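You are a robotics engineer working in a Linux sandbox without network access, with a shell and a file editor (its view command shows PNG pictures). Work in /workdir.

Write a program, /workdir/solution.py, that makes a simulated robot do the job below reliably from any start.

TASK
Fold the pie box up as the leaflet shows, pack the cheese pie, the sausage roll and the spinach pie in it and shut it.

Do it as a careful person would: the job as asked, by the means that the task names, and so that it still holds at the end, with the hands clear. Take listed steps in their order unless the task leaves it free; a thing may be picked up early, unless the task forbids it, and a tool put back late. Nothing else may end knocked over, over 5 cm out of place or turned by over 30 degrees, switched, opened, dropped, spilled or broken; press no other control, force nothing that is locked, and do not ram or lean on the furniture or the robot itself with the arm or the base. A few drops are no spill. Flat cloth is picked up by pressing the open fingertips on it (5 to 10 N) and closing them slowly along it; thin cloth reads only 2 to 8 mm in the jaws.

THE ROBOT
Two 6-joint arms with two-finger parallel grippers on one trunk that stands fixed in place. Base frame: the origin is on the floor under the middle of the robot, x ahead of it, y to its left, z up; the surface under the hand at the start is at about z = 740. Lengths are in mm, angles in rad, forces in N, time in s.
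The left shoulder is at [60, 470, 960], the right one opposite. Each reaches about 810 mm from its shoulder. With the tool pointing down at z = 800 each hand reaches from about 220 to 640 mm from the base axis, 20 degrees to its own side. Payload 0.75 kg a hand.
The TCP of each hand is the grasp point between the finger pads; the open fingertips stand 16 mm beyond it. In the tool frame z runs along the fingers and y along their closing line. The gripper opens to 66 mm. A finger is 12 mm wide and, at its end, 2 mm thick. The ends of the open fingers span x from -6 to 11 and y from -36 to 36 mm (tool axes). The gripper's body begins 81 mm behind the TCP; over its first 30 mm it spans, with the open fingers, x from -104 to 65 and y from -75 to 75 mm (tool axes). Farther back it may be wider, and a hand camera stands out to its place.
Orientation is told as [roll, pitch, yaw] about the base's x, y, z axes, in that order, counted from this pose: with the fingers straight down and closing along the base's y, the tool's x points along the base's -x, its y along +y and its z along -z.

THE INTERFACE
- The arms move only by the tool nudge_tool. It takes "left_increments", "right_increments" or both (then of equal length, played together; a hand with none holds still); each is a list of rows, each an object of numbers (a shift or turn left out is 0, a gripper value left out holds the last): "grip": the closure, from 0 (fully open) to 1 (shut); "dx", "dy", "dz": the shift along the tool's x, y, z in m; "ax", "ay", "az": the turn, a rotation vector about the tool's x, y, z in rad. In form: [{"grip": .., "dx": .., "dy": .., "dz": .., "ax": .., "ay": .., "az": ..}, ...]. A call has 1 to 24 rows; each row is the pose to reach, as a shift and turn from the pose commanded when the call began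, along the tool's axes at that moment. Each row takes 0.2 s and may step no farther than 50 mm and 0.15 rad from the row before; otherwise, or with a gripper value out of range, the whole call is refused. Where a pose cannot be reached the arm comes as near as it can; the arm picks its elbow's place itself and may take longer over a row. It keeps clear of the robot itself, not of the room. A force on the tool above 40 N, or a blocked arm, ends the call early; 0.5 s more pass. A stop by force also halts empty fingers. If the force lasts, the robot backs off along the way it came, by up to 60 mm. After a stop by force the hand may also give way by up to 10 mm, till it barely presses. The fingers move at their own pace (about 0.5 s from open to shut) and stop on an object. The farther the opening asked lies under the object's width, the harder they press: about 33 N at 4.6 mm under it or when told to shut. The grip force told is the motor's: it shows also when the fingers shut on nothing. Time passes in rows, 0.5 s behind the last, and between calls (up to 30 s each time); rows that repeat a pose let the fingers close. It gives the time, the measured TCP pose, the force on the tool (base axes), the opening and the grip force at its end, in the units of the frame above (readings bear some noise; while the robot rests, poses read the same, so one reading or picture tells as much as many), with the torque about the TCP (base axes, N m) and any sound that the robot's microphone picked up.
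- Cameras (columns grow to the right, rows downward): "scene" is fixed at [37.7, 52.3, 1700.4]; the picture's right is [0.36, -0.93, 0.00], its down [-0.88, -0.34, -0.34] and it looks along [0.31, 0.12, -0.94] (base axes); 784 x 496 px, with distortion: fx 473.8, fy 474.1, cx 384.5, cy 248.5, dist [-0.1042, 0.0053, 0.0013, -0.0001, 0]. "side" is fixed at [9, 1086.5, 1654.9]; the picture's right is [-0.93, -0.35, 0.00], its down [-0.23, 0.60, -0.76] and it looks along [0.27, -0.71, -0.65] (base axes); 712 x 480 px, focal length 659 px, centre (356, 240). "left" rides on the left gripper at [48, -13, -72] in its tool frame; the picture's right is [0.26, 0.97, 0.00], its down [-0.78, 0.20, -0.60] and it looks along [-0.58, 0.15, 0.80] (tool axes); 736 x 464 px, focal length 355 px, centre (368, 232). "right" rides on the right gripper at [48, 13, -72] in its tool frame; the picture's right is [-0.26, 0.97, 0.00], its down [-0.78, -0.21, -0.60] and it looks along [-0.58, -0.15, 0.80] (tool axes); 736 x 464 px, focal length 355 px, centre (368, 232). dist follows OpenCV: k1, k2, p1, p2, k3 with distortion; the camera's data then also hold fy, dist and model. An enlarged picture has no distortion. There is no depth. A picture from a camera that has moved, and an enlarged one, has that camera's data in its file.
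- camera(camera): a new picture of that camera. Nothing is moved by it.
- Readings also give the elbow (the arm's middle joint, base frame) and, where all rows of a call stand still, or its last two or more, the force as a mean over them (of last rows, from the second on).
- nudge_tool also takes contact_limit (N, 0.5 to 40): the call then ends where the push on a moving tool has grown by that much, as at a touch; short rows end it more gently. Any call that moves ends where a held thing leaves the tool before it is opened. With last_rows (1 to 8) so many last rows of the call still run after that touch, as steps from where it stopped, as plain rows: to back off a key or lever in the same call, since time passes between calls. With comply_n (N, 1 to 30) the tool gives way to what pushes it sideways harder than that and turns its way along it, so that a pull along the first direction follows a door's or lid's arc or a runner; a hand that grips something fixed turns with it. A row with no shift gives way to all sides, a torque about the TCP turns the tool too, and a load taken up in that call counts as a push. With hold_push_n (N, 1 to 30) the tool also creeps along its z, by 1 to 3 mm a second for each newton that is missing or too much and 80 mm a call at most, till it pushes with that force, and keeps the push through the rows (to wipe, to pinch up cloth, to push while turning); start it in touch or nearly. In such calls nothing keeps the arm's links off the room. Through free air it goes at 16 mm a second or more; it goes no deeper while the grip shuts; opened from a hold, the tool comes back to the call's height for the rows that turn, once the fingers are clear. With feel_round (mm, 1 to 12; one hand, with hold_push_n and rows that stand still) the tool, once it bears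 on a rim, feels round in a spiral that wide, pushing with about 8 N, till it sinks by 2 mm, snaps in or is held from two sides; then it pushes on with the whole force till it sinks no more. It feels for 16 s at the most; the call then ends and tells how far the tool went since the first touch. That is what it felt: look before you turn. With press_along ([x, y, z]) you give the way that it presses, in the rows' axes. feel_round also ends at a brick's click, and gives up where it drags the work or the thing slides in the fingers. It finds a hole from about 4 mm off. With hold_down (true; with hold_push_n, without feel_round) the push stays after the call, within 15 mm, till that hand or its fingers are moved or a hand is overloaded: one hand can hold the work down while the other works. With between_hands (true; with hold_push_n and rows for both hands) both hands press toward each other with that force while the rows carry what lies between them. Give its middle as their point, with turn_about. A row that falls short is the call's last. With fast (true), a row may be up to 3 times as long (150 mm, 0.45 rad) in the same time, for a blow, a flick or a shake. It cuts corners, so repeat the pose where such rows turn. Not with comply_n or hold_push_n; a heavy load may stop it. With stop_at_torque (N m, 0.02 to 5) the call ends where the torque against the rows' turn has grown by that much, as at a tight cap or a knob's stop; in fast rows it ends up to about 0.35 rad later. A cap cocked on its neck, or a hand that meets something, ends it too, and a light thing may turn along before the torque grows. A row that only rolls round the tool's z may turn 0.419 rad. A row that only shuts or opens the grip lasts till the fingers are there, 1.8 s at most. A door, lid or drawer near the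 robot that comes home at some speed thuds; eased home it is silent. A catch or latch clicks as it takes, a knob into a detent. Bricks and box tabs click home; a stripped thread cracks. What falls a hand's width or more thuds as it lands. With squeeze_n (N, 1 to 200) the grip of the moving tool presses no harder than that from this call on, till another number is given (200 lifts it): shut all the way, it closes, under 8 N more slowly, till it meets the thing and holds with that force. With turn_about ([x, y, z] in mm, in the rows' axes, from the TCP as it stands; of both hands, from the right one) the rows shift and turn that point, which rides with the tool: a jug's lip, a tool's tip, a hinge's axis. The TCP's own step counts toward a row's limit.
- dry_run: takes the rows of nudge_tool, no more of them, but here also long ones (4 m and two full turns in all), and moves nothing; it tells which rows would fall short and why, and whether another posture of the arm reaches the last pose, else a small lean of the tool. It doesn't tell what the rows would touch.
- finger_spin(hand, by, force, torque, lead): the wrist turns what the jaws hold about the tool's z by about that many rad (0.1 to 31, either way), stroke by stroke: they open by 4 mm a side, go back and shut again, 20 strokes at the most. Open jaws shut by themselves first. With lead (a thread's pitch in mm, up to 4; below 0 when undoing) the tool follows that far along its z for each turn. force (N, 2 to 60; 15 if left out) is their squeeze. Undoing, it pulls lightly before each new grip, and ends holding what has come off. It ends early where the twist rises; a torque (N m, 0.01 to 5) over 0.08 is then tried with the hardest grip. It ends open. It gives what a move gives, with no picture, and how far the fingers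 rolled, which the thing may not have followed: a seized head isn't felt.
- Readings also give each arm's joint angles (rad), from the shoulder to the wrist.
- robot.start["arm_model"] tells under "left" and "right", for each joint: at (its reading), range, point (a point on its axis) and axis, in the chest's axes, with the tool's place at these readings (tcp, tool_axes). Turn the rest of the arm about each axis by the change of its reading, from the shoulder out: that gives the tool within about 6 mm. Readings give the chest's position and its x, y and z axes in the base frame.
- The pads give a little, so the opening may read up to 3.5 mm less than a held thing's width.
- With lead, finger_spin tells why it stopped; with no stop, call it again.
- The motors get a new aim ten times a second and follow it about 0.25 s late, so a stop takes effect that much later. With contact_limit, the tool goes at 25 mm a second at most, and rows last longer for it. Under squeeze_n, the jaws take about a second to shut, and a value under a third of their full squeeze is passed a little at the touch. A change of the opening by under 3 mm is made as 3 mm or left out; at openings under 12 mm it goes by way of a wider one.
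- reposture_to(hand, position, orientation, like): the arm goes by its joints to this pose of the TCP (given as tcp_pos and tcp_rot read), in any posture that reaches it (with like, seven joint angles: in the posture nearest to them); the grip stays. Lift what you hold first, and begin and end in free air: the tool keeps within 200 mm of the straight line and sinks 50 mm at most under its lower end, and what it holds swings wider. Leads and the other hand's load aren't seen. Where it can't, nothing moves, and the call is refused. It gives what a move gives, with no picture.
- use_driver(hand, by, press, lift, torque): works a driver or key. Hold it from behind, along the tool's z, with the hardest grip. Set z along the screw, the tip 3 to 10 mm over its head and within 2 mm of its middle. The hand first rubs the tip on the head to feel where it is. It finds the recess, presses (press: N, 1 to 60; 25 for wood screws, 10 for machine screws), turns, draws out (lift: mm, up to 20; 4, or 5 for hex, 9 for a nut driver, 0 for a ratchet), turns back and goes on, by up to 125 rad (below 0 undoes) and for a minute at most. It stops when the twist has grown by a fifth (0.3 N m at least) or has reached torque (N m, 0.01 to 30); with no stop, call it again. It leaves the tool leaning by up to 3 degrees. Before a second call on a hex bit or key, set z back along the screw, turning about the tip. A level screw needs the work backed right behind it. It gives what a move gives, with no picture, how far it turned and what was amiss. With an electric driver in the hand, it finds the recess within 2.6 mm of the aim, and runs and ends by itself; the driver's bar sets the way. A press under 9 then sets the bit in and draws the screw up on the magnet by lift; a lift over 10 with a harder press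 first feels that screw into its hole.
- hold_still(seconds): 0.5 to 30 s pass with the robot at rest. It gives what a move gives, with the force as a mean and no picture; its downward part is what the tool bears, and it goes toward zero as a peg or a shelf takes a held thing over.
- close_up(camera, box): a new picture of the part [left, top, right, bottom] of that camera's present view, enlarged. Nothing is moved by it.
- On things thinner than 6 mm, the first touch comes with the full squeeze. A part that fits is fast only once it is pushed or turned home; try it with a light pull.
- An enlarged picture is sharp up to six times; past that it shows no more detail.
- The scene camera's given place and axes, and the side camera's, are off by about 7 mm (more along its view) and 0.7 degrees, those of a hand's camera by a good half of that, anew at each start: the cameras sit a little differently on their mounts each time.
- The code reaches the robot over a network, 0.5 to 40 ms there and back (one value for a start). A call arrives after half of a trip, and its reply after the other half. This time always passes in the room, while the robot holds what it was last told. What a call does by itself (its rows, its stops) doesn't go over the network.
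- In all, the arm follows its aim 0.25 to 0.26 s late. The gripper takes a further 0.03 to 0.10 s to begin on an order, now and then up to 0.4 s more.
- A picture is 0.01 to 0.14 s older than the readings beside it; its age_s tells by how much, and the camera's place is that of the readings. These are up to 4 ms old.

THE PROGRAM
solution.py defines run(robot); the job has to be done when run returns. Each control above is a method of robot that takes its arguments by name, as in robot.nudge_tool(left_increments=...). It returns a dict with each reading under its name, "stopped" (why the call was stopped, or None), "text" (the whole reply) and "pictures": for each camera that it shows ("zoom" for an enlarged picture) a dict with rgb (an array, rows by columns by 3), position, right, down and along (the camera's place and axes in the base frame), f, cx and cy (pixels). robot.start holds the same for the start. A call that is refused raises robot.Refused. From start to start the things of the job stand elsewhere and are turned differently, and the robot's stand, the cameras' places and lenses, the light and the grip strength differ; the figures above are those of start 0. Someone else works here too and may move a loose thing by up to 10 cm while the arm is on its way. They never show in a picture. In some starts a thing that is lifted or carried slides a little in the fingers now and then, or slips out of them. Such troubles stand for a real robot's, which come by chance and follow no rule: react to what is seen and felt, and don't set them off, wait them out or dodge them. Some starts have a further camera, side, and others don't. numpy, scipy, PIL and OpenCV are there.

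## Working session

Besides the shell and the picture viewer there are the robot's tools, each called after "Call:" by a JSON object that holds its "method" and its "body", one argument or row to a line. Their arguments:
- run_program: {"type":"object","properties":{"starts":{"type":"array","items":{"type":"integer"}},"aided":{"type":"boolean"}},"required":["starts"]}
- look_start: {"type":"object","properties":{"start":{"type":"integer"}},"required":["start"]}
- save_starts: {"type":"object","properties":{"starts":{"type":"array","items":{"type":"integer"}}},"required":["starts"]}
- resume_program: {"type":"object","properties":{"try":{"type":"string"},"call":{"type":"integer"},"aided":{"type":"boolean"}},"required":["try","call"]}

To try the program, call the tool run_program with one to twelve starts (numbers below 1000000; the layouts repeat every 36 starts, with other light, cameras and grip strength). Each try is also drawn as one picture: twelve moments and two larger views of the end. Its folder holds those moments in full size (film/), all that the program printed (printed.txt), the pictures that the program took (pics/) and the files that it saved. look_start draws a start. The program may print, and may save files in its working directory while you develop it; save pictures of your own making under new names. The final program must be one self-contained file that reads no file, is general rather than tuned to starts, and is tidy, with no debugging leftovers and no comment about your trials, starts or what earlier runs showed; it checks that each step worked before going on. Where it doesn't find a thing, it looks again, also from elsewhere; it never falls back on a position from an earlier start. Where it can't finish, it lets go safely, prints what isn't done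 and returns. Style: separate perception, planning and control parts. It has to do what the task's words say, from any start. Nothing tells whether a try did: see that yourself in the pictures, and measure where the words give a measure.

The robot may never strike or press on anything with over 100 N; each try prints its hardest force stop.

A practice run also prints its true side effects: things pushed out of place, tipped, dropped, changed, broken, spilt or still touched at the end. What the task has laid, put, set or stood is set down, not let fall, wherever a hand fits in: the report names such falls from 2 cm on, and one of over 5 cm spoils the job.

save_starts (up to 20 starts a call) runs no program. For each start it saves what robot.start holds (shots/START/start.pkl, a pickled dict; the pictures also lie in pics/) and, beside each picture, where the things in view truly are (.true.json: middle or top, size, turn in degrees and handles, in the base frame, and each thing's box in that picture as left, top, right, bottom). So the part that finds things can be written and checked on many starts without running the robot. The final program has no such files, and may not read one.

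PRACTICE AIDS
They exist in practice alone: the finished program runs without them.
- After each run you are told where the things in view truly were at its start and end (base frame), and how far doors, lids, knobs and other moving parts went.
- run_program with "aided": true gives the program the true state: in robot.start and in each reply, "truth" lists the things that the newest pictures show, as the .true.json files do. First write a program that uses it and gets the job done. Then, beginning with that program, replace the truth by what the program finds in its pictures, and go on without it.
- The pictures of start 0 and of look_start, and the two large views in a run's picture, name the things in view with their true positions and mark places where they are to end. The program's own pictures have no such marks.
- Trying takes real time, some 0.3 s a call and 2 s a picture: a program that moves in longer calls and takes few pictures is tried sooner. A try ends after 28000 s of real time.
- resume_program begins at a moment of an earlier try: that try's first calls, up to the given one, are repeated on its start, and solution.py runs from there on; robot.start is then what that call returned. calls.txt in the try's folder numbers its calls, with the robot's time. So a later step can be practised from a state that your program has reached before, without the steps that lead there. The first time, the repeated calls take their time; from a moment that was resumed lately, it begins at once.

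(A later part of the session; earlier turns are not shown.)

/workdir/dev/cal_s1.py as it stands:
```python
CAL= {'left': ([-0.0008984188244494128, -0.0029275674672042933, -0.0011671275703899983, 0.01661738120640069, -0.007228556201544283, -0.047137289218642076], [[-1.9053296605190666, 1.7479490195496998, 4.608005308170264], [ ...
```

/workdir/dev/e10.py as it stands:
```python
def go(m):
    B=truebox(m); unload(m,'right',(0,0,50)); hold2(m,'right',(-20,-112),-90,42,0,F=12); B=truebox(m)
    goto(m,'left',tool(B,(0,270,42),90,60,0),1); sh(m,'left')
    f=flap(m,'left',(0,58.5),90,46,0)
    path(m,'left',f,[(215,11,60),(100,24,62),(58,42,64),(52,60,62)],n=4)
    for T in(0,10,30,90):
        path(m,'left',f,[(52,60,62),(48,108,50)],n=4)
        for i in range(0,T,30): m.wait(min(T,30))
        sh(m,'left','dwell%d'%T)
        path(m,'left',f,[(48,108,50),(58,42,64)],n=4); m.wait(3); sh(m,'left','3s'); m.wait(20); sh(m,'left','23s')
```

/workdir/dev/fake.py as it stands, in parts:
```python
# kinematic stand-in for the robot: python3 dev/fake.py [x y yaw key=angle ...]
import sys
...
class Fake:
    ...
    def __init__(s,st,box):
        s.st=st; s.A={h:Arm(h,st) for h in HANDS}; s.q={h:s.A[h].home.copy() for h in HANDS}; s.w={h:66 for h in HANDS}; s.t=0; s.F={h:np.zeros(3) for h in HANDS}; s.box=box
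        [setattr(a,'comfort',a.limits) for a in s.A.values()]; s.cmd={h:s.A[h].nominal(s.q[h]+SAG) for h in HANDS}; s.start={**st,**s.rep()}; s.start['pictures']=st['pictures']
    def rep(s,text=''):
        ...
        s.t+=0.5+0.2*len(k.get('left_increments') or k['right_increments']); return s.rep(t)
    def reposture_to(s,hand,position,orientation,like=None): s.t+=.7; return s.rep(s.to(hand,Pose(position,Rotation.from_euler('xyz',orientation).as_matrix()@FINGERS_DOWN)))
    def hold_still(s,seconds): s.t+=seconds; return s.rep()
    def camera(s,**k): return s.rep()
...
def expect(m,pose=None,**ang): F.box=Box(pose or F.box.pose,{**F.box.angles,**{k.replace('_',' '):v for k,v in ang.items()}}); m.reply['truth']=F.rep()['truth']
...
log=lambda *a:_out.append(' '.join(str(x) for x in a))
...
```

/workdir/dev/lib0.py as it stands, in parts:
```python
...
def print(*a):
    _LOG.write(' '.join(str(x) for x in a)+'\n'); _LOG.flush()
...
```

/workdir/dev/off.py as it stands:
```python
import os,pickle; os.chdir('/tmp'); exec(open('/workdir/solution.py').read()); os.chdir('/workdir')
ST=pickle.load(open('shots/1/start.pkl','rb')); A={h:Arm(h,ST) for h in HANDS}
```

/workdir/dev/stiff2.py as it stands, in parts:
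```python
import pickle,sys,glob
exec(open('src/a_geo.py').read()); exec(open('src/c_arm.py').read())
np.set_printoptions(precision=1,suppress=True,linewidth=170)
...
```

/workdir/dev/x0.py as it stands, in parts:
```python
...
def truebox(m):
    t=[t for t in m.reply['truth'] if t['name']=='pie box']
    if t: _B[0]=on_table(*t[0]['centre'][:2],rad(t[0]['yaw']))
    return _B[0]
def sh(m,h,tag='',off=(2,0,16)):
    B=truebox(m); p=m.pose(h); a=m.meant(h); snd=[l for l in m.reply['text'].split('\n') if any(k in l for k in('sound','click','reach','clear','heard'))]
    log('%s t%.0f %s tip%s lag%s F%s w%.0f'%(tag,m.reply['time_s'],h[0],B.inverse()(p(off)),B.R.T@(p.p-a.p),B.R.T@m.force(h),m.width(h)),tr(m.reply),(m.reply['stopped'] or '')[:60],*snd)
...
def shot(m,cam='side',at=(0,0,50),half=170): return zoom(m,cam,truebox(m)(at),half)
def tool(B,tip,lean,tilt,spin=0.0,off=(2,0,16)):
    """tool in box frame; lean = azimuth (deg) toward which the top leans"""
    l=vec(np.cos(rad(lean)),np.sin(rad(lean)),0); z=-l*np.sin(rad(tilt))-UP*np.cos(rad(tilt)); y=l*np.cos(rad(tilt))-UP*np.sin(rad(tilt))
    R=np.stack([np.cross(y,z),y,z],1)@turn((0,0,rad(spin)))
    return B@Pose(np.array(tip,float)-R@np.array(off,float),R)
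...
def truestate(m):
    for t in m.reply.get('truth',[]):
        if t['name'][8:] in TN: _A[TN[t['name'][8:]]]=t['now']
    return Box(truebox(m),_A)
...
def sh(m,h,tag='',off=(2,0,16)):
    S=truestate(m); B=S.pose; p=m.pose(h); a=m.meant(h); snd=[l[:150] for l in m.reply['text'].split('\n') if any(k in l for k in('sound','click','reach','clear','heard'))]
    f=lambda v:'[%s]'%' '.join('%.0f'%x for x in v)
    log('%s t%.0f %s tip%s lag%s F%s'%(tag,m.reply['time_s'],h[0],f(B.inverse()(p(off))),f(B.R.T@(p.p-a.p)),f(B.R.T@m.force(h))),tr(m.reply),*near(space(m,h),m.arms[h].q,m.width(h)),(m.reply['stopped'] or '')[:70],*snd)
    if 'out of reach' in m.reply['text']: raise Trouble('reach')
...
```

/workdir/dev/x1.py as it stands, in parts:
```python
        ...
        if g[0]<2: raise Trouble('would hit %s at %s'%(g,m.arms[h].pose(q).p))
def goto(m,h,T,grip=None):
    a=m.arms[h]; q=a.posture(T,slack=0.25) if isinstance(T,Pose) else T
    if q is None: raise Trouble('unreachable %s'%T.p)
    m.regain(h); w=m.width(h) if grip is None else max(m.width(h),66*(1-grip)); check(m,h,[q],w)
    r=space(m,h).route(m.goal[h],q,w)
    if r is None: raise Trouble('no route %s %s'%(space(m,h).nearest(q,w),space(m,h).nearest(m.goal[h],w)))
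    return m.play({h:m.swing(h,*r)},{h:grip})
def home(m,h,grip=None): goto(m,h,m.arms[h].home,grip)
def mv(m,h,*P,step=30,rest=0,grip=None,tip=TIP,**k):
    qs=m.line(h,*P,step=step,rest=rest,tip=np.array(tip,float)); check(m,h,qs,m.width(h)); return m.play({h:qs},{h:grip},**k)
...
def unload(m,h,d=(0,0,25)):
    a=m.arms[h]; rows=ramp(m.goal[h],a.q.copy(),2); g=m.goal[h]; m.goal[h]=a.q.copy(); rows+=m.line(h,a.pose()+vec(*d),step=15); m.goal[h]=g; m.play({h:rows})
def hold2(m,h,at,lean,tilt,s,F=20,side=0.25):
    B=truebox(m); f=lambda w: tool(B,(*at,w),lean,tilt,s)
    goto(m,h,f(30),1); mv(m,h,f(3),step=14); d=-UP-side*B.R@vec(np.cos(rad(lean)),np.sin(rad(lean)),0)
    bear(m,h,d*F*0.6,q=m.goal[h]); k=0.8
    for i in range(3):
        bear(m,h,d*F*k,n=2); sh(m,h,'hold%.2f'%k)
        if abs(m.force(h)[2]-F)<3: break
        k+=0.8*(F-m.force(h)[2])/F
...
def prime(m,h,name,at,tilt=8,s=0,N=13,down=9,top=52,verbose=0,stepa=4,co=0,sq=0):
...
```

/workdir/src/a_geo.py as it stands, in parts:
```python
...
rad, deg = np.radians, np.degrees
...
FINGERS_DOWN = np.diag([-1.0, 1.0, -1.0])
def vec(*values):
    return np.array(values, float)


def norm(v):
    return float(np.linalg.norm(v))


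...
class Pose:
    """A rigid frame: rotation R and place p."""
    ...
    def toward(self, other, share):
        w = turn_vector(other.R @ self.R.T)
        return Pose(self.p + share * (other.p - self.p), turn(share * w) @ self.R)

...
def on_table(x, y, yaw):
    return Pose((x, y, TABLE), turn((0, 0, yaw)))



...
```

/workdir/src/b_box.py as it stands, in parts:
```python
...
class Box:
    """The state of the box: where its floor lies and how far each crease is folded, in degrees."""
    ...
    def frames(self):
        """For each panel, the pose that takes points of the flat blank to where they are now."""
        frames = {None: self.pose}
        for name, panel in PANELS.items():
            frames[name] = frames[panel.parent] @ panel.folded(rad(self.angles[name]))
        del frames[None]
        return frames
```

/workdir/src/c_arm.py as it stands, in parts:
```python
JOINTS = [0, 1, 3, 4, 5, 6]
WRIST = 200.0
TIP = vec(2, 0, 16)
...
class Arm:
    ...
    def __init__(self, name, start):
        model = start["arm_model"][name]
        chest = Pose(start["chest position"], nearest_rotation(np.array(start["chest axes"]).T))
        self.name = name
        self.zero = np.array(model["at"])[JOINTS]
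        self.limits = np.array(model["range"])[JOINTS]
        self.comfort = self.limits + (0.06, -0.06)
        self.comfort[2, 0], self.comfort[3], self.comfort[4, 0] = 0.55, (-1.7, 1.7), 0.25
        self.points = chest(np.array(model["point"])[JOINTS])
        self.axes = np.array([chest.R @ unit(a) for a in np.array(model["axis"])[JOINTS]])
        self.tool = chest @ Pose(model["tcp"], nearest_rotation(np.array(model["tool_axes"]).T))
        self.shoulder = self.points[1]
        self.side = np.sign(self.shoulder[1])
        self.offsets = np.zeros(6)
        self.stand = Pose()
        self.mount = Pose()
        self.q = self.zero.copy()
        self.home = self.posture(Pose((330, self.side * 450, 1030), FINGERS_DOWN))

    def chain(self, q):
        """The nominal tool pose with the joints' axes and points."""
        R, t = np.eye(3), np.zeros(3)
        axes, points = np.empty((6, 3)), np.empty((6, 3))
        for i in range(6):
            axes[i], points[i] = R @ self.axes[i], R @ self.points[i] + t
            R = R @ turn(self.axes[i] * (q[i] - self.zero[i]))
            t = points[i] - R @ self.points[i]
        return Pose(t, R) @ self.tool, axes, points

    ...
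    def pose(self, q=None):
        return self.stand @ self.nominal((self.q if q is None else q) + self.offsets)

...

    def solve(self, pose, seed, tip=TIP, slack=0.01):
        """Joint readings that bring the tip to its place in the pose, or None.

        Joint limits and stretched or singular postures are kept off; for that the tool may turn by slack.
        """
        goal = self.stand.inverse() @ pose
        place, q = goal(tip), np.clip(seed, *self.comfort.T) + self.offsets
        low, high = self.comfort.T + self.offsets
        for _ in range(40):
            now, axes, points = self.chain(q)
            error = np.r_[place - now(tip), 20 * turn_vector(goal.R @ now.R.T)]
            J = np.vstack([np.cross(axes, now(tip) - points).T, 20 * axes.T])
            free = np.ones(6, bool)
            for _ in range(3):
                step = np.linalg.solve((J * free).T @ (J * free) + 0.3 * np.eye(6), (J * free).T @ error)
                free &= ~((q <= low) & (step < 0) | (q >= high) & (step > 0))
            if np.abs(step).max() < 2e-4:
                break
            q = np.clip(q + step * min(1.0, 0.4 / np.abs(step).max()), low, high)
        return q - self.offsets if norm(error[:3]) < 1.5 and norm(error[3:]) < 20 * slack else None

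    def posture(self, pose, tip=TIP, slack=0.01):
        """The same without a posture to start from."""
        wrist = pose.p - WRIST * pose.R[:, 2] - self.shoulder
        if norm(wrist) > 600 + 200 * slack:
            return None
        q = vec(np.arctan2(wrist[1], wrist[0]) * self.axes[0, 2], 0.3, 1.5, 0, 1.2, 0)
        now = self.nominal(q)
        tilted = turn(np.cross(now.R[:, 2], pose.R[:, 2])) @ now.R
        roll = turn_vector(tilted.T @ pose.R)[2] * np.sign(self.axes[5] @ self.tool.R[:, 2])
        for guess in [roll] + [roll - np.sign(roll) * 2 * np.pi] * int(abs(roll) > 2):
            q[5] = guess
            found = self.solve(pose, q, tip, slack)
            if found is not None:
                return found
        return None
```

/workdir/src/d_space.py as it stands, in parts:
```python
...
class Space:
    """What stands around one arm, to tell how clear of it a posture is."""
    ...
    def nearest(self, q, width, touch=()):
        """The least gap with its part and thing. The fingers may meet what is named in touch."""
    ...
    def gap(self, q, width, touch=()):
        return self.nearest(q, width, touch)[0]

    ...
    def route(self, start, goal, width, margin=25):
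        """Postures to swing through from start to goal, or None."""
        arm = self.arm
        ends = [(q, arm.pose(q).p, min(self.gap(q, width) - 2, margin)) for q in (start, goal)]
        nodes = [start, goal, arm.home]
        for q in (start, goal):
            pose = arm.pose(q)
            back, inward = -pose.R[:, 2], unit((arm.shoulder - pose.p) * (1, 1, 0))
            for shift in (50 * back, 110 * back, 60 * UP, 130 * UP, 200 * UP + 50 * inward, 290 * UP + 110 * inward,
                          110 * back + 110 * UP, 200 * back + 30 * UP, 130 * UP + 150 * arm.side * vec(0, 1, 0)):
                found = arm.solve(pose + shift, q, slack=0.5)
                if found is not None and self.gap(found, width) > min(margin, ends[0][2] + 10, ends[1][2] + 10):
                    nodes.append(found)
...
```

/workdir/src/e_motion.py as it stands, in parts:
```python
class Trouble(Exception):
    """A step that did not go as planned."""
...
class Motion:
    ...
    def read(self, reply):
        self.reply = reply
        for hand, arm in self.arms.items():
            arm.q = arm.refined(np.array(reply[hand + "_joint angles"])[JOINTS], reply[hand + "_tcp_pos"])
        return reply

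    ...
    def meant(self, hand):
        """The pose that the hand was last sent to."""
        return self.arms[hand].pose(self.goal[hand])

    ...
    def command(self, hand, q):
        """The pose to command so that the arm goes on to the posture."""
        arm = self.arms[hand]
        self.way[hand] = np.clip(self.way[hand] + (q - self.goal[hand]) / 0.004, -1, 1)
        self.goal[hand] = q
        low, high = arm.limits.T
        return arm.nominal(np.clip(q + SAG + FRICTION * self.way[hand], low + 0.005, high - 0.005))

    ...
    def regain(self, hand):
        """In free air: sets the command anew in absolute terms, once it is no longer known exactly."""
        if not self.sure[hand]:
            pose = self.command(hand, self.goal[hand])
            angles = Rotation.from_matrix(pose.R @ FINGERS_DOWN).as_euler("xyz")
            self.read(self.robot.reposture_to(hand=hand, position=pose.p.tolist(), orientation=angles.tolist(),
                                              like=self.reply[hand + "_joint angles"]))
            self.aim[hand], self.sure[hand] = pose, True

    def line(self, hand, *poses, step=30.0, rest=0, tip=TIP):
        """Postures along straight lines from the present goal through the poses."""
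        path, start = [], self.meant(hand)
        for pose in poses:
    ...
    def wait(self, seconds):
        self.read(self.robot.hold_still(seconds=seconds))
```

```bash
cd /workdir
cat > /tmp/k.py <<'E'
exec(open('dev/off.py').read())
a=A['left']
def grasp(sv,beta,at=(-119,87)):
    z=vec(np.cos(rad(beta)),-sv*np.sin(rad(beta)),0); y=vec(0,0,-sv); R=np.stack([np.cross(y,z),y,z],1); return Pose(vec(at[0],sv*at[1],1)-R@TIP,R)
for wall,sv,poses in(('back',1,[(371,172,-96),(320,200,-90),(310,300,-70),(330,120,-120)]),('front',-1,[(450,200,-90),(430,320,-90),(400,220,-110)])):
  ear='left %s ear'%wall
  for P in poses:
    for beta in(25,35):
        B=on_table(P[0],P[1],rad(P[2])); q=None; o=[]
        for w,al in((0,45),(20,36),(45,25),(70,12),(90,0),(110,-10),(130,-20),(145,-25)):
            S=Box(B,{wall:w,ear:al,**({'back':80} if wall=='front' else {})}); T=S.frames()[ear]@grasp(sv,beta)
            q1=a.posture(T) if q is None else a.solve(T,q)
            if q1 is None: o.append('%d:X'%w); continue
            q=q1; sp=Space(a,{},S); g=sp.nearest(q,2,(ear,'table',wall)); o.append('%d:%d %s/%s'%(w,g[0],g[1][-5:],g[2][-5:]))
            if w in(0,145): o.append(str(q))
        print(wall,P,beta,*o)
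E
python3 /tmp/k.py; python3 -c "
exec(open('dev/off.py').read()); print(A['left'].limits.T,A['left'].comfort.T)"
```

```text
back (371, 172, -96) 25 0:15 rail/table [ 0.1  1.   1.2  0.7  1.5 -0.4] 20:22 uckle/k ear 45:22 uckle/k ear 70:11 amera/table 90:10 amera/table 110:9 amera/table 130:X 145:X
back (371, 172, -96) 35 0:5 rail/table [ 0.2  1.1  1.   0.7  1.7 -0.3] 20:20 using/ wing 45:21 using/ wing 70:20 using/ wing 90:21 using/ wing 110:20 using/ wing 130:X 145:X
back (320, 200, -90) 25 0:15 rail/table [ 0.1  0.8  1.7  0.8  1.3 -0.6] 20:22 uckle/k ear 45:22 uckle/k ear 70:11 amera/table 90:10 amera/table 110:X 130:X 145:X
back (320, 200, -90) 35 0:5 rail/table [ 0.1  0.9  1.5  0.7  1.5 -0.5] 20:20 using/ wing 45:21 using/ wing 70:20 using/ wing 90:21 using/ wing 110:X 130:X 145:X
back (310, 300, -70) 25 0:15 rail/table [-0.4  0.6  2.1  0.8  1.2 -0.8] 20:22 uckle/k ear 45:22 uckle/k ear 70:11 amera/table 90:X 110:X 130:X 145:X
back (310, 300, -70) 35 0:5 rail/table [-0.3  0.7  1.9  0.7  1.3 -0.7] 20:20 using/ wing 45:21 using/ wing 70:20 using/ wing 90:21 using/ wing 110:X 130:X 145:X
back (330, 120, -120) 25 0:X 20:21 uckle/k ear 45:22 uckle/k ear 70:11 amera/table 90:10 amera/table 110:9 amera/table 130:X 145:X
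back (330, 120, -120) 35 0:X 20:20 using/ wing 45:21 using/ wing 70:20 using/ wing 90:21 using/ wing 110:20 using/ wing 130:X 145:X
front (450, 200, -90) 25 0:X 20:22 uckle/t ear 45:22 uckle/t ear 70:X 90:X 110:X 130:X 145:X
front (450, 200, -90) 35 0:X 20:X 45:21 uckle/t ear 70:X 90:X 110:X 130:X 145:X
front (430, 320, -90) 25 0:-15 using/deck [-0.5  0.5  2.6  1.6  0.9  1.3] 20:18 using/deck 45:22 uckle/t ear 70:X 90:X 110:X 130:X 145:X
front (430, 320, -90) 35 0:X 20:2 using/deck 45:21 uckle/t ear 70:X 90:X 110:X 130:X 145:X
front (400, 220, -110) 25 0:15 rail/table [-0.2  0.5  2.4  1.5  0.9  1.4] 20:22 uckle/t ear 45:22 uckle/t ear 70:X 90:X 110:X 130:X 145:X
front (400, 220, -110) 35 0:X 20:21 uckle/t ear 45:21 uckle/t ear 70:X 90:X 110:X 130:X 145:X
[[-3.1 -1.8  0.  -3.1 -1.8 -3.1]
 [ 3.1  1.2  3.1  3.1  2.2  3.1]] [[-3.  -1.8  0.6 -1.7  0.2 -3. ]
 [ 3.   1.2  3.   1.7  2.1  3. ]]
```

```bash
cd /workdir && sed -i "s/^a=A\['left'\]/a=A['left']; a.comfort[3]=(-2.9,2.9)/; s/if w in(0,145)/if w in(0,70,110,145)/" /tmp/k.py && python3 /tmp/k.py | sed 's/2[0-2] uckle\/. ear/ok/g; s/2[0-2] using\/ wing/ok/g'
```

```text
back (371, 172, -96) 25 0:15 rail/table [ 0.1  1.   1.2  0.7  1.5 -0.4] 20:ok 45:ok 70:11 amera/table [-0.   0.8  1.9  1.3  1.2 -2.2] 90:10 amera/table 110:9 amera/table [-0.   0.8  1.9  1.2  1.2 -3. ] 130:X 145:X
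back (371, 172, -96) 35 0:5 rail/table [ 0.2  1.1  1.   0.7  1.7 -0.3] 20:ok 45:ok 70:ok [ 0.   0.7  1.8  1.1  1.1 -2. ] 90:ok 110:ok [ 0.   0.7  2.   1.2  1.  -3. ] 130:X 145:X
back (320, 200, -90) 25 0:15 rail/table [ 0.1  0.8  1.7  0.8  1.3 -0.6] 20:ok 45:ok 70:11 amera/table [-0.1  0.7  2.2  1.3  1.1 -2.4] 90:10 amera/table 110:X 130:X 145:X
back (320, 200, -90) 35 0:5 rail/table [ 0.1  0.9  1.5  0.7  1.5 -0.5] 20:ok 45:ok 70:ok [-0.1  0.6  2.2  1.2  1.  -2.2] 90:ok 110:X 130:X 145:X
back (310, 300, -70) 25 0:15 rail/table [-0.4  0.6  2.1  0.8  1.2 -0.8] 20:ok 45:ok 70:11 amera/table [-0.6  0.6  2.5  1.3  1.1 -2.7] 90:X 110:X 130:X 145:X
back (310, 300, -70) 35 0:5 rail/table [-0.3  0.7  1.9  0.7  1.3 -0.7] 20:ok 45:ok 70:ok [-0.5  0.5  2.5  1.2  1.  -2.5] 90:ok 110:X 130:X 145:X
back (330, 120, -120) 25 0:X 20:ok 45:ok 70:11 amera/table [ 0.2  0.9  1.4  1.1  1.4 -2. ] 90:10 amera/table 110:9 amera/table [ 0.2  0.9  1.4  1.   1.4 -2.8] 130:X 145:X
back (330, 120, -120) 35 0:X 20:ok 45:ok 70:ok [ 0.3  0.9  1.4  0.9  1.3 -1.9] 90:ok 110:ok [ 0.3  0.8  1.6  1.   1.2 -2.8] 130:X 145:X
front (450, 200, -90) 25 0:4 using/deck [0.1 0.5 2.6 2.2 0.8 1.2] 20:ok 45:ok 70:X 90:X 110:X 130:X 145:X
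front (450, 200, -90) 35 0:-9 using/deck [0.2 0.5 2.7 2.6 1.  1. ] 20:15 using/deck 45:ok 70:X 90:X 110:X 130:X 145:X
front (430, 320, -90) 25 0:-15 using/deck [-0.5  0.5  2.6  1.6  0.9  1.3] 20:18 using/deck 45:ok 70:X 90:X 110:X 130:X 145:X
front (430, 320, -90) 35 0:-29 using/deck [-0.5  0.5  2.7  1.9  1.   0.9] 20:2 using/deck 45:ok 70:X 90:X 110:X 130:X 145:X
front (400, 220, -110) 25 0:15 rail/table [-0.2  0.5  2.4  1.5  0.9  1.4] 20:ok 45:ok 70:X 90:X 110:X 130:X 145:X
front (400, 220, -110) 35 0:4 using/deck [-0.2  0.5  2.5  1.8  0.9  1.1] 20:ok 45:ok 70:X 90:X 110:X 130:X 145:X
```

```bash
cd /workdir && python3 - <<'E'
import re
s=open('src/c_arm.py').read()
s=s.replace("""        self.comfort = self.limits + (0.06, -0.06)
        self.comfort[2, 0], self.comfort[3], self.comfort[4, 0] = 0.55, (-1.7, 1.7), 0.25
""","")
s=s.replace("""    def solve(self,""","""    def comfort(self, q):
        \"\"\"The joints' limits, less stretched postures and those near which the wrist would turn over.\"\"\"
        low, high = self.limits.T + vec(0.06, -0.06)[:, None]
        low[2] = 0.55
        if q[4] > 0:
            low[3], high[3], low[4] = -2.3, 2.3, 0.25
        else:
            high[4] = -0.25
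        return low, high

    def solve(self,""")
s=s.replace("""        place, q = goal(tip), np.clip(seed, *self.comfort.T) + self.offsets
        low, high = self.comfort.T + self.offsets
""","""        low, high = self.comfort(seed) + self.offsets
        place, q = goal(tip), np.clip(seed + self.offsets, low, high)
""")
s=s.replace("""    def posture(self, pose, tip=TIP, slack=0.01):
        \"\"\"The same without a posture to start from.\"\"\"
        wrist = pose.p - WRIST * pose.R[:, 2] - self.shoulder
        if norm(wrist) > 600 + 200 * slack:
            return None
        q = vec(np.arctan2(wrist[1], wrist[0]) * self.axes[0, 2], 0.3, 1.5, 0, 1.2, 0)
""","""    def posture(self, pose, tip=TIP, slack=0.01, over=False):
        \"\"\"The same without a posture to start from; with over, the wrist is turned over.\"\"\"
        wrist = pose.p - WRIST * pose.R[:, 2] - self.shoulder
        if norm(wrist) > 600 + 200 * slack:
            return None
        q = vec(np.arctan2(wrist[1], wrist[0]) * self.axes[0, 2], 0.3, 1.5, 0, 1.2, 0)
        if over:
            q[3:5] = -2.2 * self.side, -1.2
""")
open('src/c_arm.py','w').write(s)
s=open('dev/fake.py').read()
s=s.replace("[setattr(a,'comfort',a.limits) for a in s.A.values()]","[setattr(a,'comfort',lambda q,a=a:a.limits.T) for a in s.A.values()]")
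s=s.replace("def reposture_to(s,hand,position,orientation,like=None): s.t+=.7;","def reposture_to(s,hand,position,orientation,like=None): s.t+=.7; s.q[hand]=np.array(like)[JOINTS];")
open('dev/fake.py','w').write(s)
E
./mk dev/cal_s1.py dev/x1.py dev/e10.py; sed -i "s/; a.comfort\[3\]=(-2.9,2.9)//; s/a.posture(T) if/a.posture(T,over=True) if/" /tmp/k.py && python3 /tmp/k.py | sed 's/2[0-2] uckle\/. ear/ok/g; s/2[0-2] using\/ wing/ok/g'
```

```text
back (371, 172, -96) 25 0:15 rail/table [ 0.1  1.   1.2 -2.4 -1.5  2.7] 20:ok 45:ok 70:11 amera/table [-0.   0.8  1.9 -1.9 -1.2  0.9] 90:10 amera/table 110:9 amera/table [-0.   0.8  1.9 -1.9 -1.2  0.1] 130:17 rail/table 145:14 rail/table [ 0.   0.7  2.1 -1.8 -1.  -0.6]
back (371, 172, -96) 35 0:5 rail/table [ 0.2  1.1  1.  -2.5 -1.7  2.8] 20:ok 45:ok 70:ok [ 0.   0.7  1.8 -2.  -1.1  1.1] 90:ok 110:ok [ 0.   0.7  2.  -1.9 -1.   0.2] 130:ok 145:ok [ 0.1  0.6  2.2 -1.6 -0.8 -0.7]
back (320, 200, -90) 25 0:15 rail/table [ 0.1  0.8  1.7 -2.4 -1.3  2.6] 20:ok 45:ok 70:11 amera/table [-0.1  0.7  2.2 -1.8 -1.1  0.7] 90:10 amera/table 110:9 amera/table [-0.1  0.7  2.2 -1.8 -1.2 -0.1] 130:17 rail/table 145:14 rail/table [-0.1  0.6  2.4 -1.6 -1.  -0.8]
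back (320, 200, -90) 35 0:5 rail/table [ 0.1  0.9  1.5 -2.5 -1.5  2.6] 20:ok 45:ok 70:ok [-0.1  0.6  2.2 -1.9 -1.   0.9] 90:ok 110:ok [-0.1  0.6  2.3 -1.8 -1.  -0.1] 130:ok 145:ok [-0.   0.5  2.5 -1.4 -0.9 -1. ]
back (310, 300, -70) 25 0:15 rail/table [-0.4  0.6  2.1 -2.4 -1.2  2.4] 20:ok 45:ok 70:11 amera/table [-0.6  0.6  2.5 -1.8 -1.1  0.5] 90:10 amera/table 110:9 amera/table [-0.6  0.6  2.5 -1.9 -1.1 -0.3] 130:11 rail/deck 145:3 rail/deck [-0.6  0.5  2.6 -1.6 -1.  -1.1]
back (310, 300, -70) 35 0:5 rail/table [-0.3  0.7  1.9 -2.5 -1.3  2.5] 20:ok 45:ok 70:ok [-0.5  0.5  2.5 -1.9 -1.   0.6] 90:ok 110:20 rail/deck [-0.6  0.5  2.6 -1.8 -1.  -0.3] 130:4 rail/deck 145:-5 rail/deck [-0.5  0.5  2.8 -1.3 -0.9 -1.3]
back (330, 120, -120) 25 0:X 20:ok 45:ok 70:11 amera/table [ 0.2  0.9  1.4 -2.1 -1.4  1.1] 90:10 amera/table 110:9 amera/table [ 0.2  0.9  1.4 -2.1 -1.4  0.3] 130:17 rail/table 145:14 rail/table [ 0.2  0.8  1.7 -2.  -1.2 -0.4]
back (330, 120, -120) 35 0:X 20:ok 45:ok 70:ok [ 0.3  0.9  1.4 -2.2 -1.3  1.2] 90:ok 110:ok [ 0.3  0.8  1.6 -2.1 -1.2  0.4] 130:ok 145:ok [ 0.3  0.7  1.9 -1.9 -1.  -0.5]
front (450, 200, -90) 25 0:4 using/deck [ 0.1  0.5  2.6 -0.9 -0.8 -1.9] 20:ok 45:ok 70:11 amera/table [-0.1  0.7  2.1 -1.9 -1.2 -0. ] 90:10 amera/table 110:9 amera/table [-0.1  0.7  2.1 -1.8 -1.2  0.8] 130:17 rail/table 145:14 rail/table [-0.1  0.7  2.  -2.  -1.1  1.6]
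front (450, 200, -90) 35 0:-9 using/deck [ 0.2  0.5  2.7 -0.6 -1.  -2.1] 20:15 using/deck 45:ok 70:ok [-0.1  0.6  2.2 -1.8 -1.   0. ] 90:ok 110:ok [-0.1  0.6  2.1 -2.  -1.1  0.9] 130:13 using/ wing 145:-2 using/ wing [-0.   0.7  1.8 -2.2 -1.2  1.8]
front (430, 320, -90) 25 0:-15 using/deck [-0.5  0.5  2.6 -1.5 -0.9 -1.9] 20:18 using/deck 45:ok 70:11 amera/table [-0.5  0.7  2.1 -2.2 -1.3 -0. ] 90:10 amera/table 110:9 amera/table [-0.5  0.7  2.  -2.2 -1.3  0.7] 130:17 rail/table 145:14 rail/table [-0.4  0.7  1.9 -2.3 -1.3  1.6]
front (430, 320, -90) 35 0:-29 using/deck [-0.5  0.5  2.7 -1.2 -1.  -2.2] 20:2 using/deck 45:ok 70:ok [-0.4  0.6  2.2 -2.2 -1.1 -0. ] 90:ok 110:ok [-0.4  0.6  2.  -2.3 -1.2  0.9] 130:13 using/ wing 145:-2 using/ wing [-0.3  0.7  1.8 -2.4 -1.3  1.7]
front (400, 220, -110) 25 0:15 rail/table [-0.2  0.5  2.4 -1.7 -0.9 -1.7] 20:ok 45:ok 70:11 amera/table [-0.1  0.8  1.9 -2.3 -1.4  0.1] 90:10 amera/table 110:9 amera/table [-0.2  0.8  1.8 -2.2 -1.4  0.8] 130:17 rail/table 145:14 rail/table [-0.1  0.8  1.7 -2.4 -1.4  1.6]
front (400, 220, -110) 35 0:4 using/deck [-0.2  0.5  2.5 -1.4 -0.9 -2. ] 20:ok 45:ok 70:ok [-0.1  0.7  2.  -2.2 -1.2  0.1] 90:ok 110:ok [-0.1  0.7  1.9 -2.3 -1.3  0.9] 130:13 using/ wing 145:-2 using/ wing [-0.   0.8  1.6 -2.5 -1.4  1.7]
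```

```bash
cd /workdir && python3 - <<'E'
s=open('src/c_arm.py').read()
s=s.replace("""    def chain(self, q):""","""    def gate(self, over):
        \"\"\"The posture, high up, from which the wrist is turned over or back.\"\"\"
        return np.r_[self.home[:3], -1.2 * self.side, -0.3 if over else 0.3, 0.6 * self.side]

    def chain(self, q):""")
open('src/c_arm.py','w').write(s)
s=open('src/d_space.py').read()
s=s.replace("nodes = [start, goal, arm.home]","nodes = [start, goal, arm.home if start[4] > 0 else arm.gate(True)]")
open('src/d_space.py','w').write(s)
s=open('src/e_motion.py').read()
s=s.replace("""        if not self.sure[hand]:
            pose = self.command(hand, self.goal[hand])
            angles = Rotation.from_matrix(pose.R @ FINGERS_DOWN).as_euler("xyz")
            self.read(self.robot.reposture_to(hand=hand, position=pose.p.tolist(), orientation=angles.tolist(),
                                              like=self.reply[hand + "_joint angles"]))
            self.aim[hand], self.sure[hand] = pose, True
""","""        if not self.sure[hand]:
            self.reposture(hand, self.goal[hand])

    def reposture(self, hand, q):
        pose = self.command(hand, q)
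        angles = Rotation.from_matrix(pose.R @ FINGERS_DOWN).as_euler("xyz")
        self.read(self.robot.reposture_to(hand=hand, position=pose.p.tolist(), orientation=angles.tolist(),
                                          like=np.insert(q, 2, 0).tolist()))
        self.aim[hand], self.sure[hand] = pose, True
""")
open('src/e_motion.py','w').write(s)
s=open('dev/x1.py').read()
s=s.replace("""def goto(m,h,T,grip=None):
    a=m.arms[h]; q=a.posture(T,slack=0.25) if isinstance(T,Pose) else T
    if q is None: raise Trouble('unreachable %s'%T.p)
""","""def goto(m,h,T,grip=None,over=False):
    a=m.arms[h]; q=a.posture(T,slack=0.25,over=over) if isinstance(T,Pose) else T
    if q is None: raise Trouble('unreachable %s'%T.p)
    if q[4]*m.goal[h][4]<0: goto(m,h,a.gate(q[4]>0),grip); m.reposture(h,a.gate(q[4]<0)); log('flip',a.q,m.reply['time_s'])
""")
s+='''
def eargrasp(sv,beta,at=(-119,87)):
    z=vec(np.cos(rad(beta)),-sv*np.sin(rad(beta)),0); y=vec(0,0,-sv); R=np.stack([np.cross(y,z),y,z],1); return Pose(vec(at[0],sv*at[1],1)-R@TIP,R)
def interp(rows,step=5):
    o=[]
    for a,b in zip(rows,rows[1:]):
        a=np.array(a,float); b=np.array(b,float); n=int(np.abs(b-a).max()/step)+1; o+=[a+(b-a)*(i+1)/n for i in range(n)]
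    return o
def rollwall(m,wall,beta=27,top=145,dwell=10,end=None):
    h='left'; sv=1 if wall=='back' else -1; ear='left %s ear'%wall; S=truestate(m); B=S.pose; G=eargrasp(sv,beta)
    T=lambda w,al,dz=2,B=B: Box(B,{wall:w,ear:al}).frames()[ear]@G+vec(0,0,dz)
    of=vec(2,sv*22,16); R=T(0,45).R; low=lambda u,z: Pose(B((u,sv*(87+(-119-u)*0.4),z))-R@of,R)
    goto(m,h,low(-165,30),1/3,over=True); sh(m,h,'pre',of); log(m.arms[h].q)
    mv(m,h,low(-160,4),low(-120,3),step=12,tip=of); sh(m,h,'under',of)
    mv(m,h,T(2,42),step=8,grip=1); mv(m,h,T(2,42),grip=1); sh(m,h,'shut'); shot(m,at=(-100,sv*80,30),half=120)
    sched=[(2,42),(20,36),(45,25),(70,12),(90,0),(110,-8),(130,-16),(top,-20)]
    for i,j in((0,2),(2,4),(4,6),(6,7)):
        mv(m,h,*[T(*x) for x in interp(sched[i:j+1],6)]); sh(m,h,'roll%d'%sched[j][0])
    m.wait(dwell); sh(m,h,'dwell'); shot(m,at=(-50,0,50),half=200)
    mv(m,h,*[T(*x) for x in interp([sched[-1],(110,-8),(85,0)],6)]); sh(m,h,'back'); expect(m,**{wall:85,ear:0})
    if end:
        n=int(max(B.gap(end)[0],B.gap(end)[1]*200)/15)+1; mv(m,h,*[T(85,0,B=B.toward(end,(i+1)/n)) for i in range(n)]); expect(m,end); sh(m,h,'drag')
    mv(m,h,m.meant(h),grip=0.6); mv(m,h,m.meant(h)@Pose((0,0,-45))); sh(m,h,'free')
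'''
open('dev/x1.py','w').write(s)
E
cat > dev/e11.py <<'E'
def go(m):
    hold2(m,'right',(115,88),0,32,0,F=22)
    prime(m,'left','left back ear',85,N=9,down=9,co=0.35,stepa=5,top=60,tilt=7); expect(m,left_back_ear=22)
    unload(m,'right',(0,-20,50))
    rollwall(m,'back',end=on_table(420,200,rad(-108)))
E
./mk dev/cal_s1.py dev/x1.py dev/e11.py; N=30 python3 dev/fake.py 371 172 -96
```

```text
hold0.80 t10 r tip[117 85 2] lag[-6 19 34] F[11 -2 27] box(371,172,-96) 
hold0.63 t11 r tip[118 85 1] lag[-5 15 26] F[-1 2 11] box(371,172,-96) 
hold1.04 t12 r tip[123 84 2] lag[-7 25 43] F[13 -2 34] box(371,172,-96) 
down t17.5 ang 0.0  r7.8 side-0.1 n1.2  F r-0 side1 n11 w66.0 g0 tilt7 [371. 172.] 
slid t19.2 ang 0.0  r10.0 side-4.5 n1.0  F r16 side-9 n20 w66.0 g0 tilt6 [371. 172.] 
edge t20.5 ang 0.0  r11.3 side-9.5 n1.0  F r15 side-5 n14 w66.0 g0 tilt6 [371. 172.] 
up t23.8 ang 0.0  r-30.8 side-16.5 n39.9  F r0 side0 n0 w66.0 g0 tilt-14 [371. 172.] 
off t25.1 ang 0.0  r-14.7 side-17.9 n63.2  F r0 side0 n0 w66.0 g0 tilt-15 [371. 172.] 
flip [ 0.1 -0.3  2.  -1.2 -0.3  0.6] 30.600000000000005
pre t36 l tip[-167 108 28] lag[-2 2 -2] F[0 0 0] box(371,172,-96) LBE=22 
[ 0.1  1.   1.1 -2.5 -1.7  2.7]
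under t38 l tip[-118 86 5] lag[2 -1 2] F[0 0 0] box(371,172,-96) LBE=22 left_back_ear/+finger:0 
shut t39 l tip[-113 87 26] lag[-2 0 1] F[0 0 0] box(371,172,-96) LBE=22 
roll45 t42 l tip[-118 69 33] lag[-2 -0 1] F[0 0 0] box(371,172,-96) LBE=22 
roll90 t44 l tip[-121 60 30] lag[-2 1 -1] F[0 0 0] box(371,172,-96) LBE=22 left_back_ear/+finger:4 
roll130 t46 l tip[-116 45 31] lag[2 -2 1] F[0 0 0] box(371,172,-96) LBE=22 
roll145 t47 l tip[-116 39 29] lag[1 -2 1] F[0 0 0] box(371,172,-96) LBE=22 
dwell t57 l tip[-116 39 29] lag[1 -2 1] F[0 0 0] box(371,172,-96) LBE=22 
back t60 l tip[-120 62 30] lag[-1 1 -1] F[0 0 0] box(371,172,-96) LBE=22 left_back_ear/+finger:4 
drag t61 l tip[-119 61 30] lag[-0 0 -2] F[0 0 0] box(420,200,-108) BW=85 left_back_ear/+finger:0 
free t63 l tip[-162 63 50] lag[-3 -0 -2] F[0 0 0] box(420,200,-108) BW=85 
```

Call:
{"method": "resume_program", "body": {
  "try": "runs/016_start1",
  "call": 31,
  "aided": true
}}

```text
start 1: the program ran to its end; ended at 139 s after 35 calls; force stops 0; side effects: none; picture: runs/040_start1/film.png
truly, at the start (base frame, mm): pie box middle [371.0, 172.0, 741.0], turned -96.0 degrees; cheese pie middle [526.0, -306.0, 754.0], turned 54.0 degrees; pie box inside top [375.0, 171.0, 742.0], turned -96.0 degrees; sausage roll middle [455.0, -255.0, 755.0], turned 54.0 degrees; spinach pie middle [383.0, -203.0, 754.0], turned 54.0 degrees; pastry tray middle [455.0, -255.0, 744.0], turned 54.0 degrees; pie box front wall middle [281.0, 181.0, 741.0], turned to 0.0 degrees (shut 90.0, open 0.0); pie box right front ear middle [271.0, 67.0, 741.0], turned to -0.0 degrees (shut 90.0, open 0.0); pie box right outer wall middle [359.0, 49.0, 741.0], turned to -0.0 degrees (shut 90.0, open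 0.0); pie box right wall top middle [356.0, 15.0, 741.0], turned to 0.0 degrees (shut 90.0, open 0.0); pie box back wall middle [461.0, 163.0, 741.0], turned to -0.0 degrees (shut 90.0, open 0.0); pie box right back ear middle [448.0, 49.0, 741.0], turned to 0.0 degrees (shut 90.0, open 0.0); pie box right inner wall middle [352.0, -18.0, 741.0], turned to 0.0 degrees (shut 90.0, open 0.0); pie box left front ear middle [294.0, 294.0, 741.0], turned to -0.0 degrees (shut 90.0, open 0.0); pie box left outer wall middle [383.0, 294.0, 741.0], turned to -0.0 degrees (shut 90.0, open 0.0); pie box left back ear middle [471.0, 277.0, 741.0], turned to 0.0 degrees (shut 90.0, open 0.0)
truly, at the end (base frame, mm): pie box middle [415.0, 191.0, 743.0], turned -108.0 degrees; cheese pie middle [526.0, -306.0, 754.0], turned 54.0 degrees; pie box inside top [419.0, 190.0, 744.0], turned -108.0 degrees; sausage roll middle [455.0, -255.0, 755.0], turned 54.0 degrees; spinach pie middle [383.0, -203.0, 754.0], turned 54.0 degrees; pie box right back ear middle [441.0, 64.0, 776.0], turned to -5.2 degrees (shut 90.0, open 0.0); pie box left back ear middle [511.0, 281.0, 770.0], turned to -6.0 degrees (shut 90.0, open 0.0); pie box left inner wall middle [473.0, 373.0, 741.0], turned to 0.1 degrees (shut 90.0, open 0.0); pie box left wall top middle [463.0, 341.0, 741.0], turned to 0.5 degrees (shut 90.0, open 0.0); pie box right lid wing middle [449.0, 71.0, 868.0], turned to 1.0 degrees (shut 90.0, open 0.0); pie box right wall top middle [367.0, 41.0, 742.0], turned to 0.8 degrees (shut 90.0, open 0.0); pie box left lid wing middle [514.0, 275.0, 863.0], turned to 0.4 degrees (shut 90.0, open 0.0); pie box right outer wall middle [378.0, 74.0, 744.0], turned to -4.0 degrees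 (shut 90.0, open 0.0); pie box left outer wall middle [452.0, 308.0, 741.0], turned to 1.4 degrees (shut 90.0, open 0.0); pie box right inner wall middle [357.0, 9.0, 742.0], turned to 0.7 degrees (shut 90.0, open 0.0); pie box back wall middle [474.0, 173.0, 775.0], turned to 84.6 degrees (shut 90.0, open 0.0)
truly, parts that move: pie box front wall turns from 90 (shut) to 0 (open) degrees: 0 at the start, 0 to 0 on the way, -0 at the end; pie box right front ear turns from 90 (shut) to 0 (open) degrees: -0 at the start, -0 to 0.1 on the way, 0.1 at the end; pie box right outer wall turns from 90 (shut) to 0 (open) degrees: -0 at the start, -21.9 to 0.1 on the way, -4 at the end; pie box right wall top turns from 90 (shut) to 0 (open) degrees: 0 at the start, 0 to 0.8 on the way, 0.8 at the end; pie box back wall turns from 90 (shut) to 0 (open) degrees: -0 at the start, -0 to 88.9 on the way, 84.6 at the end; pie box right back ear turns from 90 (shut) to 0 (open) degrees: 0 at the start, -20.3 to 0.1 on the way, -5.2 at the end; pie box right inner wall turns from 90 (shut) to 0 (open) degrees: 0 at the start, 0 to 0.7 on the way, 0.7 at the end; pie box left front ear turns from 90 (shut) to 0 (open) degrees: -0 at the start, -0 to 7.6 on the way, 7.2 at the end
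```

```bash
cd /workdir && W=190 ./lg 30 2 640
```

```text
runs/040_start1
hold0.80 t85 r tip[117 85 5] lag[-8 20 34] F[2 3 21] box(372,175,-95) 
down t90.7 ang 0.0  r7.8 side4.1 n0.8  F r-1 side6 n11 w65.9 g0 tilt7 [372. 175.] 
slid t92.4 ang 0.0  r7.8 side4.4 n0.3  F r13 side-8 n17 w65.9 g1 tilt7 [372. 175.] 
edge t93.7 ang 0.0  r7.6 side4.4 n0.4  F r13 side-0 n14 w65.9 g0 tilt7 [372. 175.] 
up t97.1 ang 18.3  r-20.8 side-4.4 n30.9  F r3 side-5 n-0 w65.9 g0 tilt-13 [372. 175.] 
off t98.4 ang 18.3  r-1.8 side-7.8 n41.4  F r-3 side4 n1 w65.9 g0 tilt-13 [372. 175.] 
flip [ 0.1 -0.3  2.  -1.2 -0.3  0.6] 104.7
pre t110 l tip[-166 106 26] lag[-1 1 -4] F[-1 -7 2] box(372,173,-95) LBE=18 
[ 0.1  1.   1.1 -2.5 -1.7  2.8]
under t112 l tip[-139 95 5] lag[-19 8 2] F[-5 8 3] box(372,173,-95) LBE=18 
shut t114 l tip[-116 94 26] lag[5 2 1] F[3 5 3] box(370,160,-93) LBE=37 left_back_ear/+finger:-1 
roll45 t116 l tip[-122 75 35] lag[4 1 2] F[2 5 2] box(369,162,-94) BW=41 LBE=21 left_back_ear/+finger:0 
roll90 t119 l tip[-124 64 35] lag[-1 4 4] F[-0 -3 6] box(387,160,-87) BW=88 LBE=-7 RBE=-1 RW=-3 left_back_ear/-finger:0 
roll130 t121 l tip[-123 58 35] lag[1 4 4] F[-2 2 5] box(409,153,-75) TILT14 LBE=-38 LO=14 RBE=-1 RO=-21 RW=-5 
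roll145 t122 l tip[-124 42 31] lag[-1 4 3] F[-1 3 3] box(388,163,-89) TILT8 LBE=-28 LFE=7 LO=8 RBE=-15 RO=-7 RW=0 
dwell t132 l tip[-123 42 31] lag[-1 4 3] F[0 2 2] box(387,163,-89) TILT8 LBE=-27 LFE=7 LO=7 RBE=-17 RO=-7 RW=0 
back t135 l tip[-125 64 34] lag[-2 4 2] F[-0 -4 4] box(381,164,-91) TILT2 BW=86 LBE=-2 LO=1 RBE=-20 RO=-4 RT=0 RW=9 left_back_ear/-finger:0 
drag t136 l tip[-127 62 34] lag[2 -1 3] F[3 -6 6] box(415,191,-108) TILT2 BW=85 LO=1 RBE=-5 RI=0 RO=-5 RT=0 RW=1 left_back_ear/-finger:0 
free t139 l tip[-170 65 48] lag[-0 -0 -3] F[2 -7 2] box(415,191,-108) TILT1 BW=84 LBE=-6 LO=1 RBE=-5 RI=0 RO=-4 RT=0 RW=1 
```

View /workdir/pics/m.png

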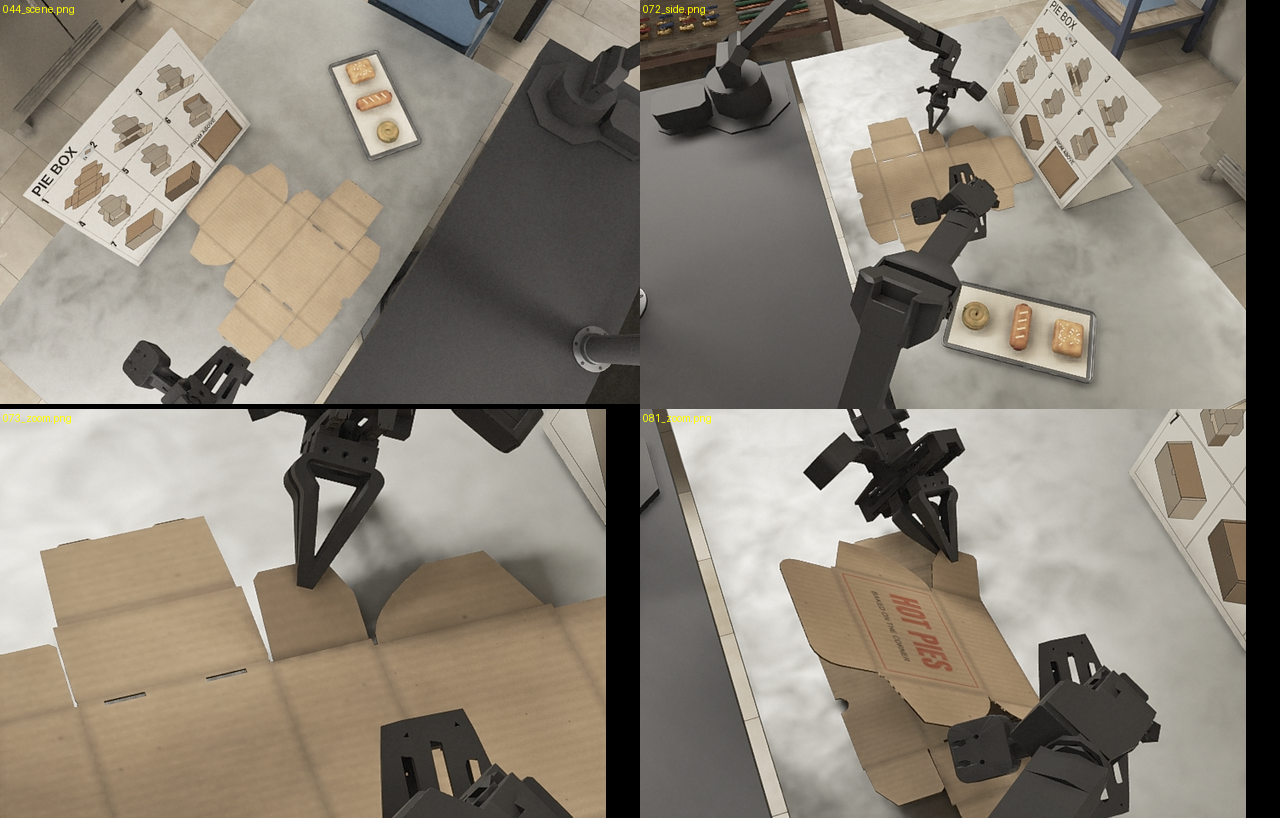

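```bash
cd /workdir && sed -i 's/mv(m,h,low(-160,4),low(-120,3),step=12,tip=of)/mv(m,h,low(-160,7),low(-122,7),step=12,tip=of)/' dev/x1.py && cat > dev/e11.py <<'E'
def go(m):
    home(m,'right'); expect(m,left_back_ear=22)
    rollwall(m,'back',end=on_table(420,200,rad(-108)))
    goto(m,'left',tool(truebox(m),(-155,-85,60),180,7,0),0); m.robot.camera(camera='scene')
    hold2(m,'right',(115,-88),0,32,0,F=22)
    prime(m,'left','left front ear',-85,N=9,down=9,co=0.35,stepa=5,top=60,tilt=7); expect(m,left_front_ear=22)
    unload(m,'right',(0,-20,50)); home(m,'right')
    rollwall(m,'front',end=on_table(350,200,rad(-105)))
    home(m,'left'); m.robot.camera(camera='scene'); m.wait(1); sh(m,'left'); shot(m,at=(0,0,80),half=220)
E
./mk dev/cal_s1.py dev/x1.py dev/e11.py; N=3 python3 dev/fake.py 371 172 -96; awk '$2>97 && $2<106' runs/040_start1/calls.txt
```

```text
free t38 l tip[-162 63 50] lag[-3 -0 -2] F[0 0 0] box(420,200,-108) BW=85 
flip [ 0.1 -0.3  2.  -1.2  0.3  0.6] 42.800000000000004
TROUBLE would hit (-2.0992431640625, 'housing', 'deck') at [296.2 110.4 770.1]
46 97.1 s nudge_tool
47 98.4 s nudge_tool
48 100.1 s nudge_tool
49 103.4 s nudge_tool
50 104.7 s reposture_to
```

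```bash
cd /workdir && sed -i "s/(115,-88),0,32,0,F/(115,-88),0,32,180,F/" dev/e11.py; ./mk dev/cal_s1.py dev/x1.py dev/e11.py; N=8 python3 dev/fake.py 371 172 -96
```

```text
roll130 t89 l tip[-117 -46 29] lag[1 1 -1] F[0 0 0] box(420,200,-108) BW=85 LFE=22 
roll145 t90 l tip[-116 -41 27] lag[1 1 -1] F[0 0 0] box(420,200,-108) BW=85 LFE=22 
dwell t100 l tip[-116 -41 27] lag[1 1 -1] F[0 0 0] box(420,200,-108) BW=85 LFE=22 
back t103 l tip[-120 -62 33] lag[-1 -1 1] F[0 0 0] box(420,200,-108) BW=85 LFE=22 
drag t105 l tip[-120 -62 32] lag[-1 -1 1] F[0 0 0] box(350,200,-105) BW=85 FW=85 left_front_ear/+finger:0 
free t106 l tip[-162 -60 54] lag[-3 3 2] F[0 0 0] box(350,200,-105) BW=85 FW=85 
flip [ 0.1 -0.3  2.  -1.2  0.3  0.6] 110.39999999999999
 t114 l tip[-234 -85 278] lag[1 1 4] F[0 0 0] box(350,200,-105) BW=85 FW=85 
```

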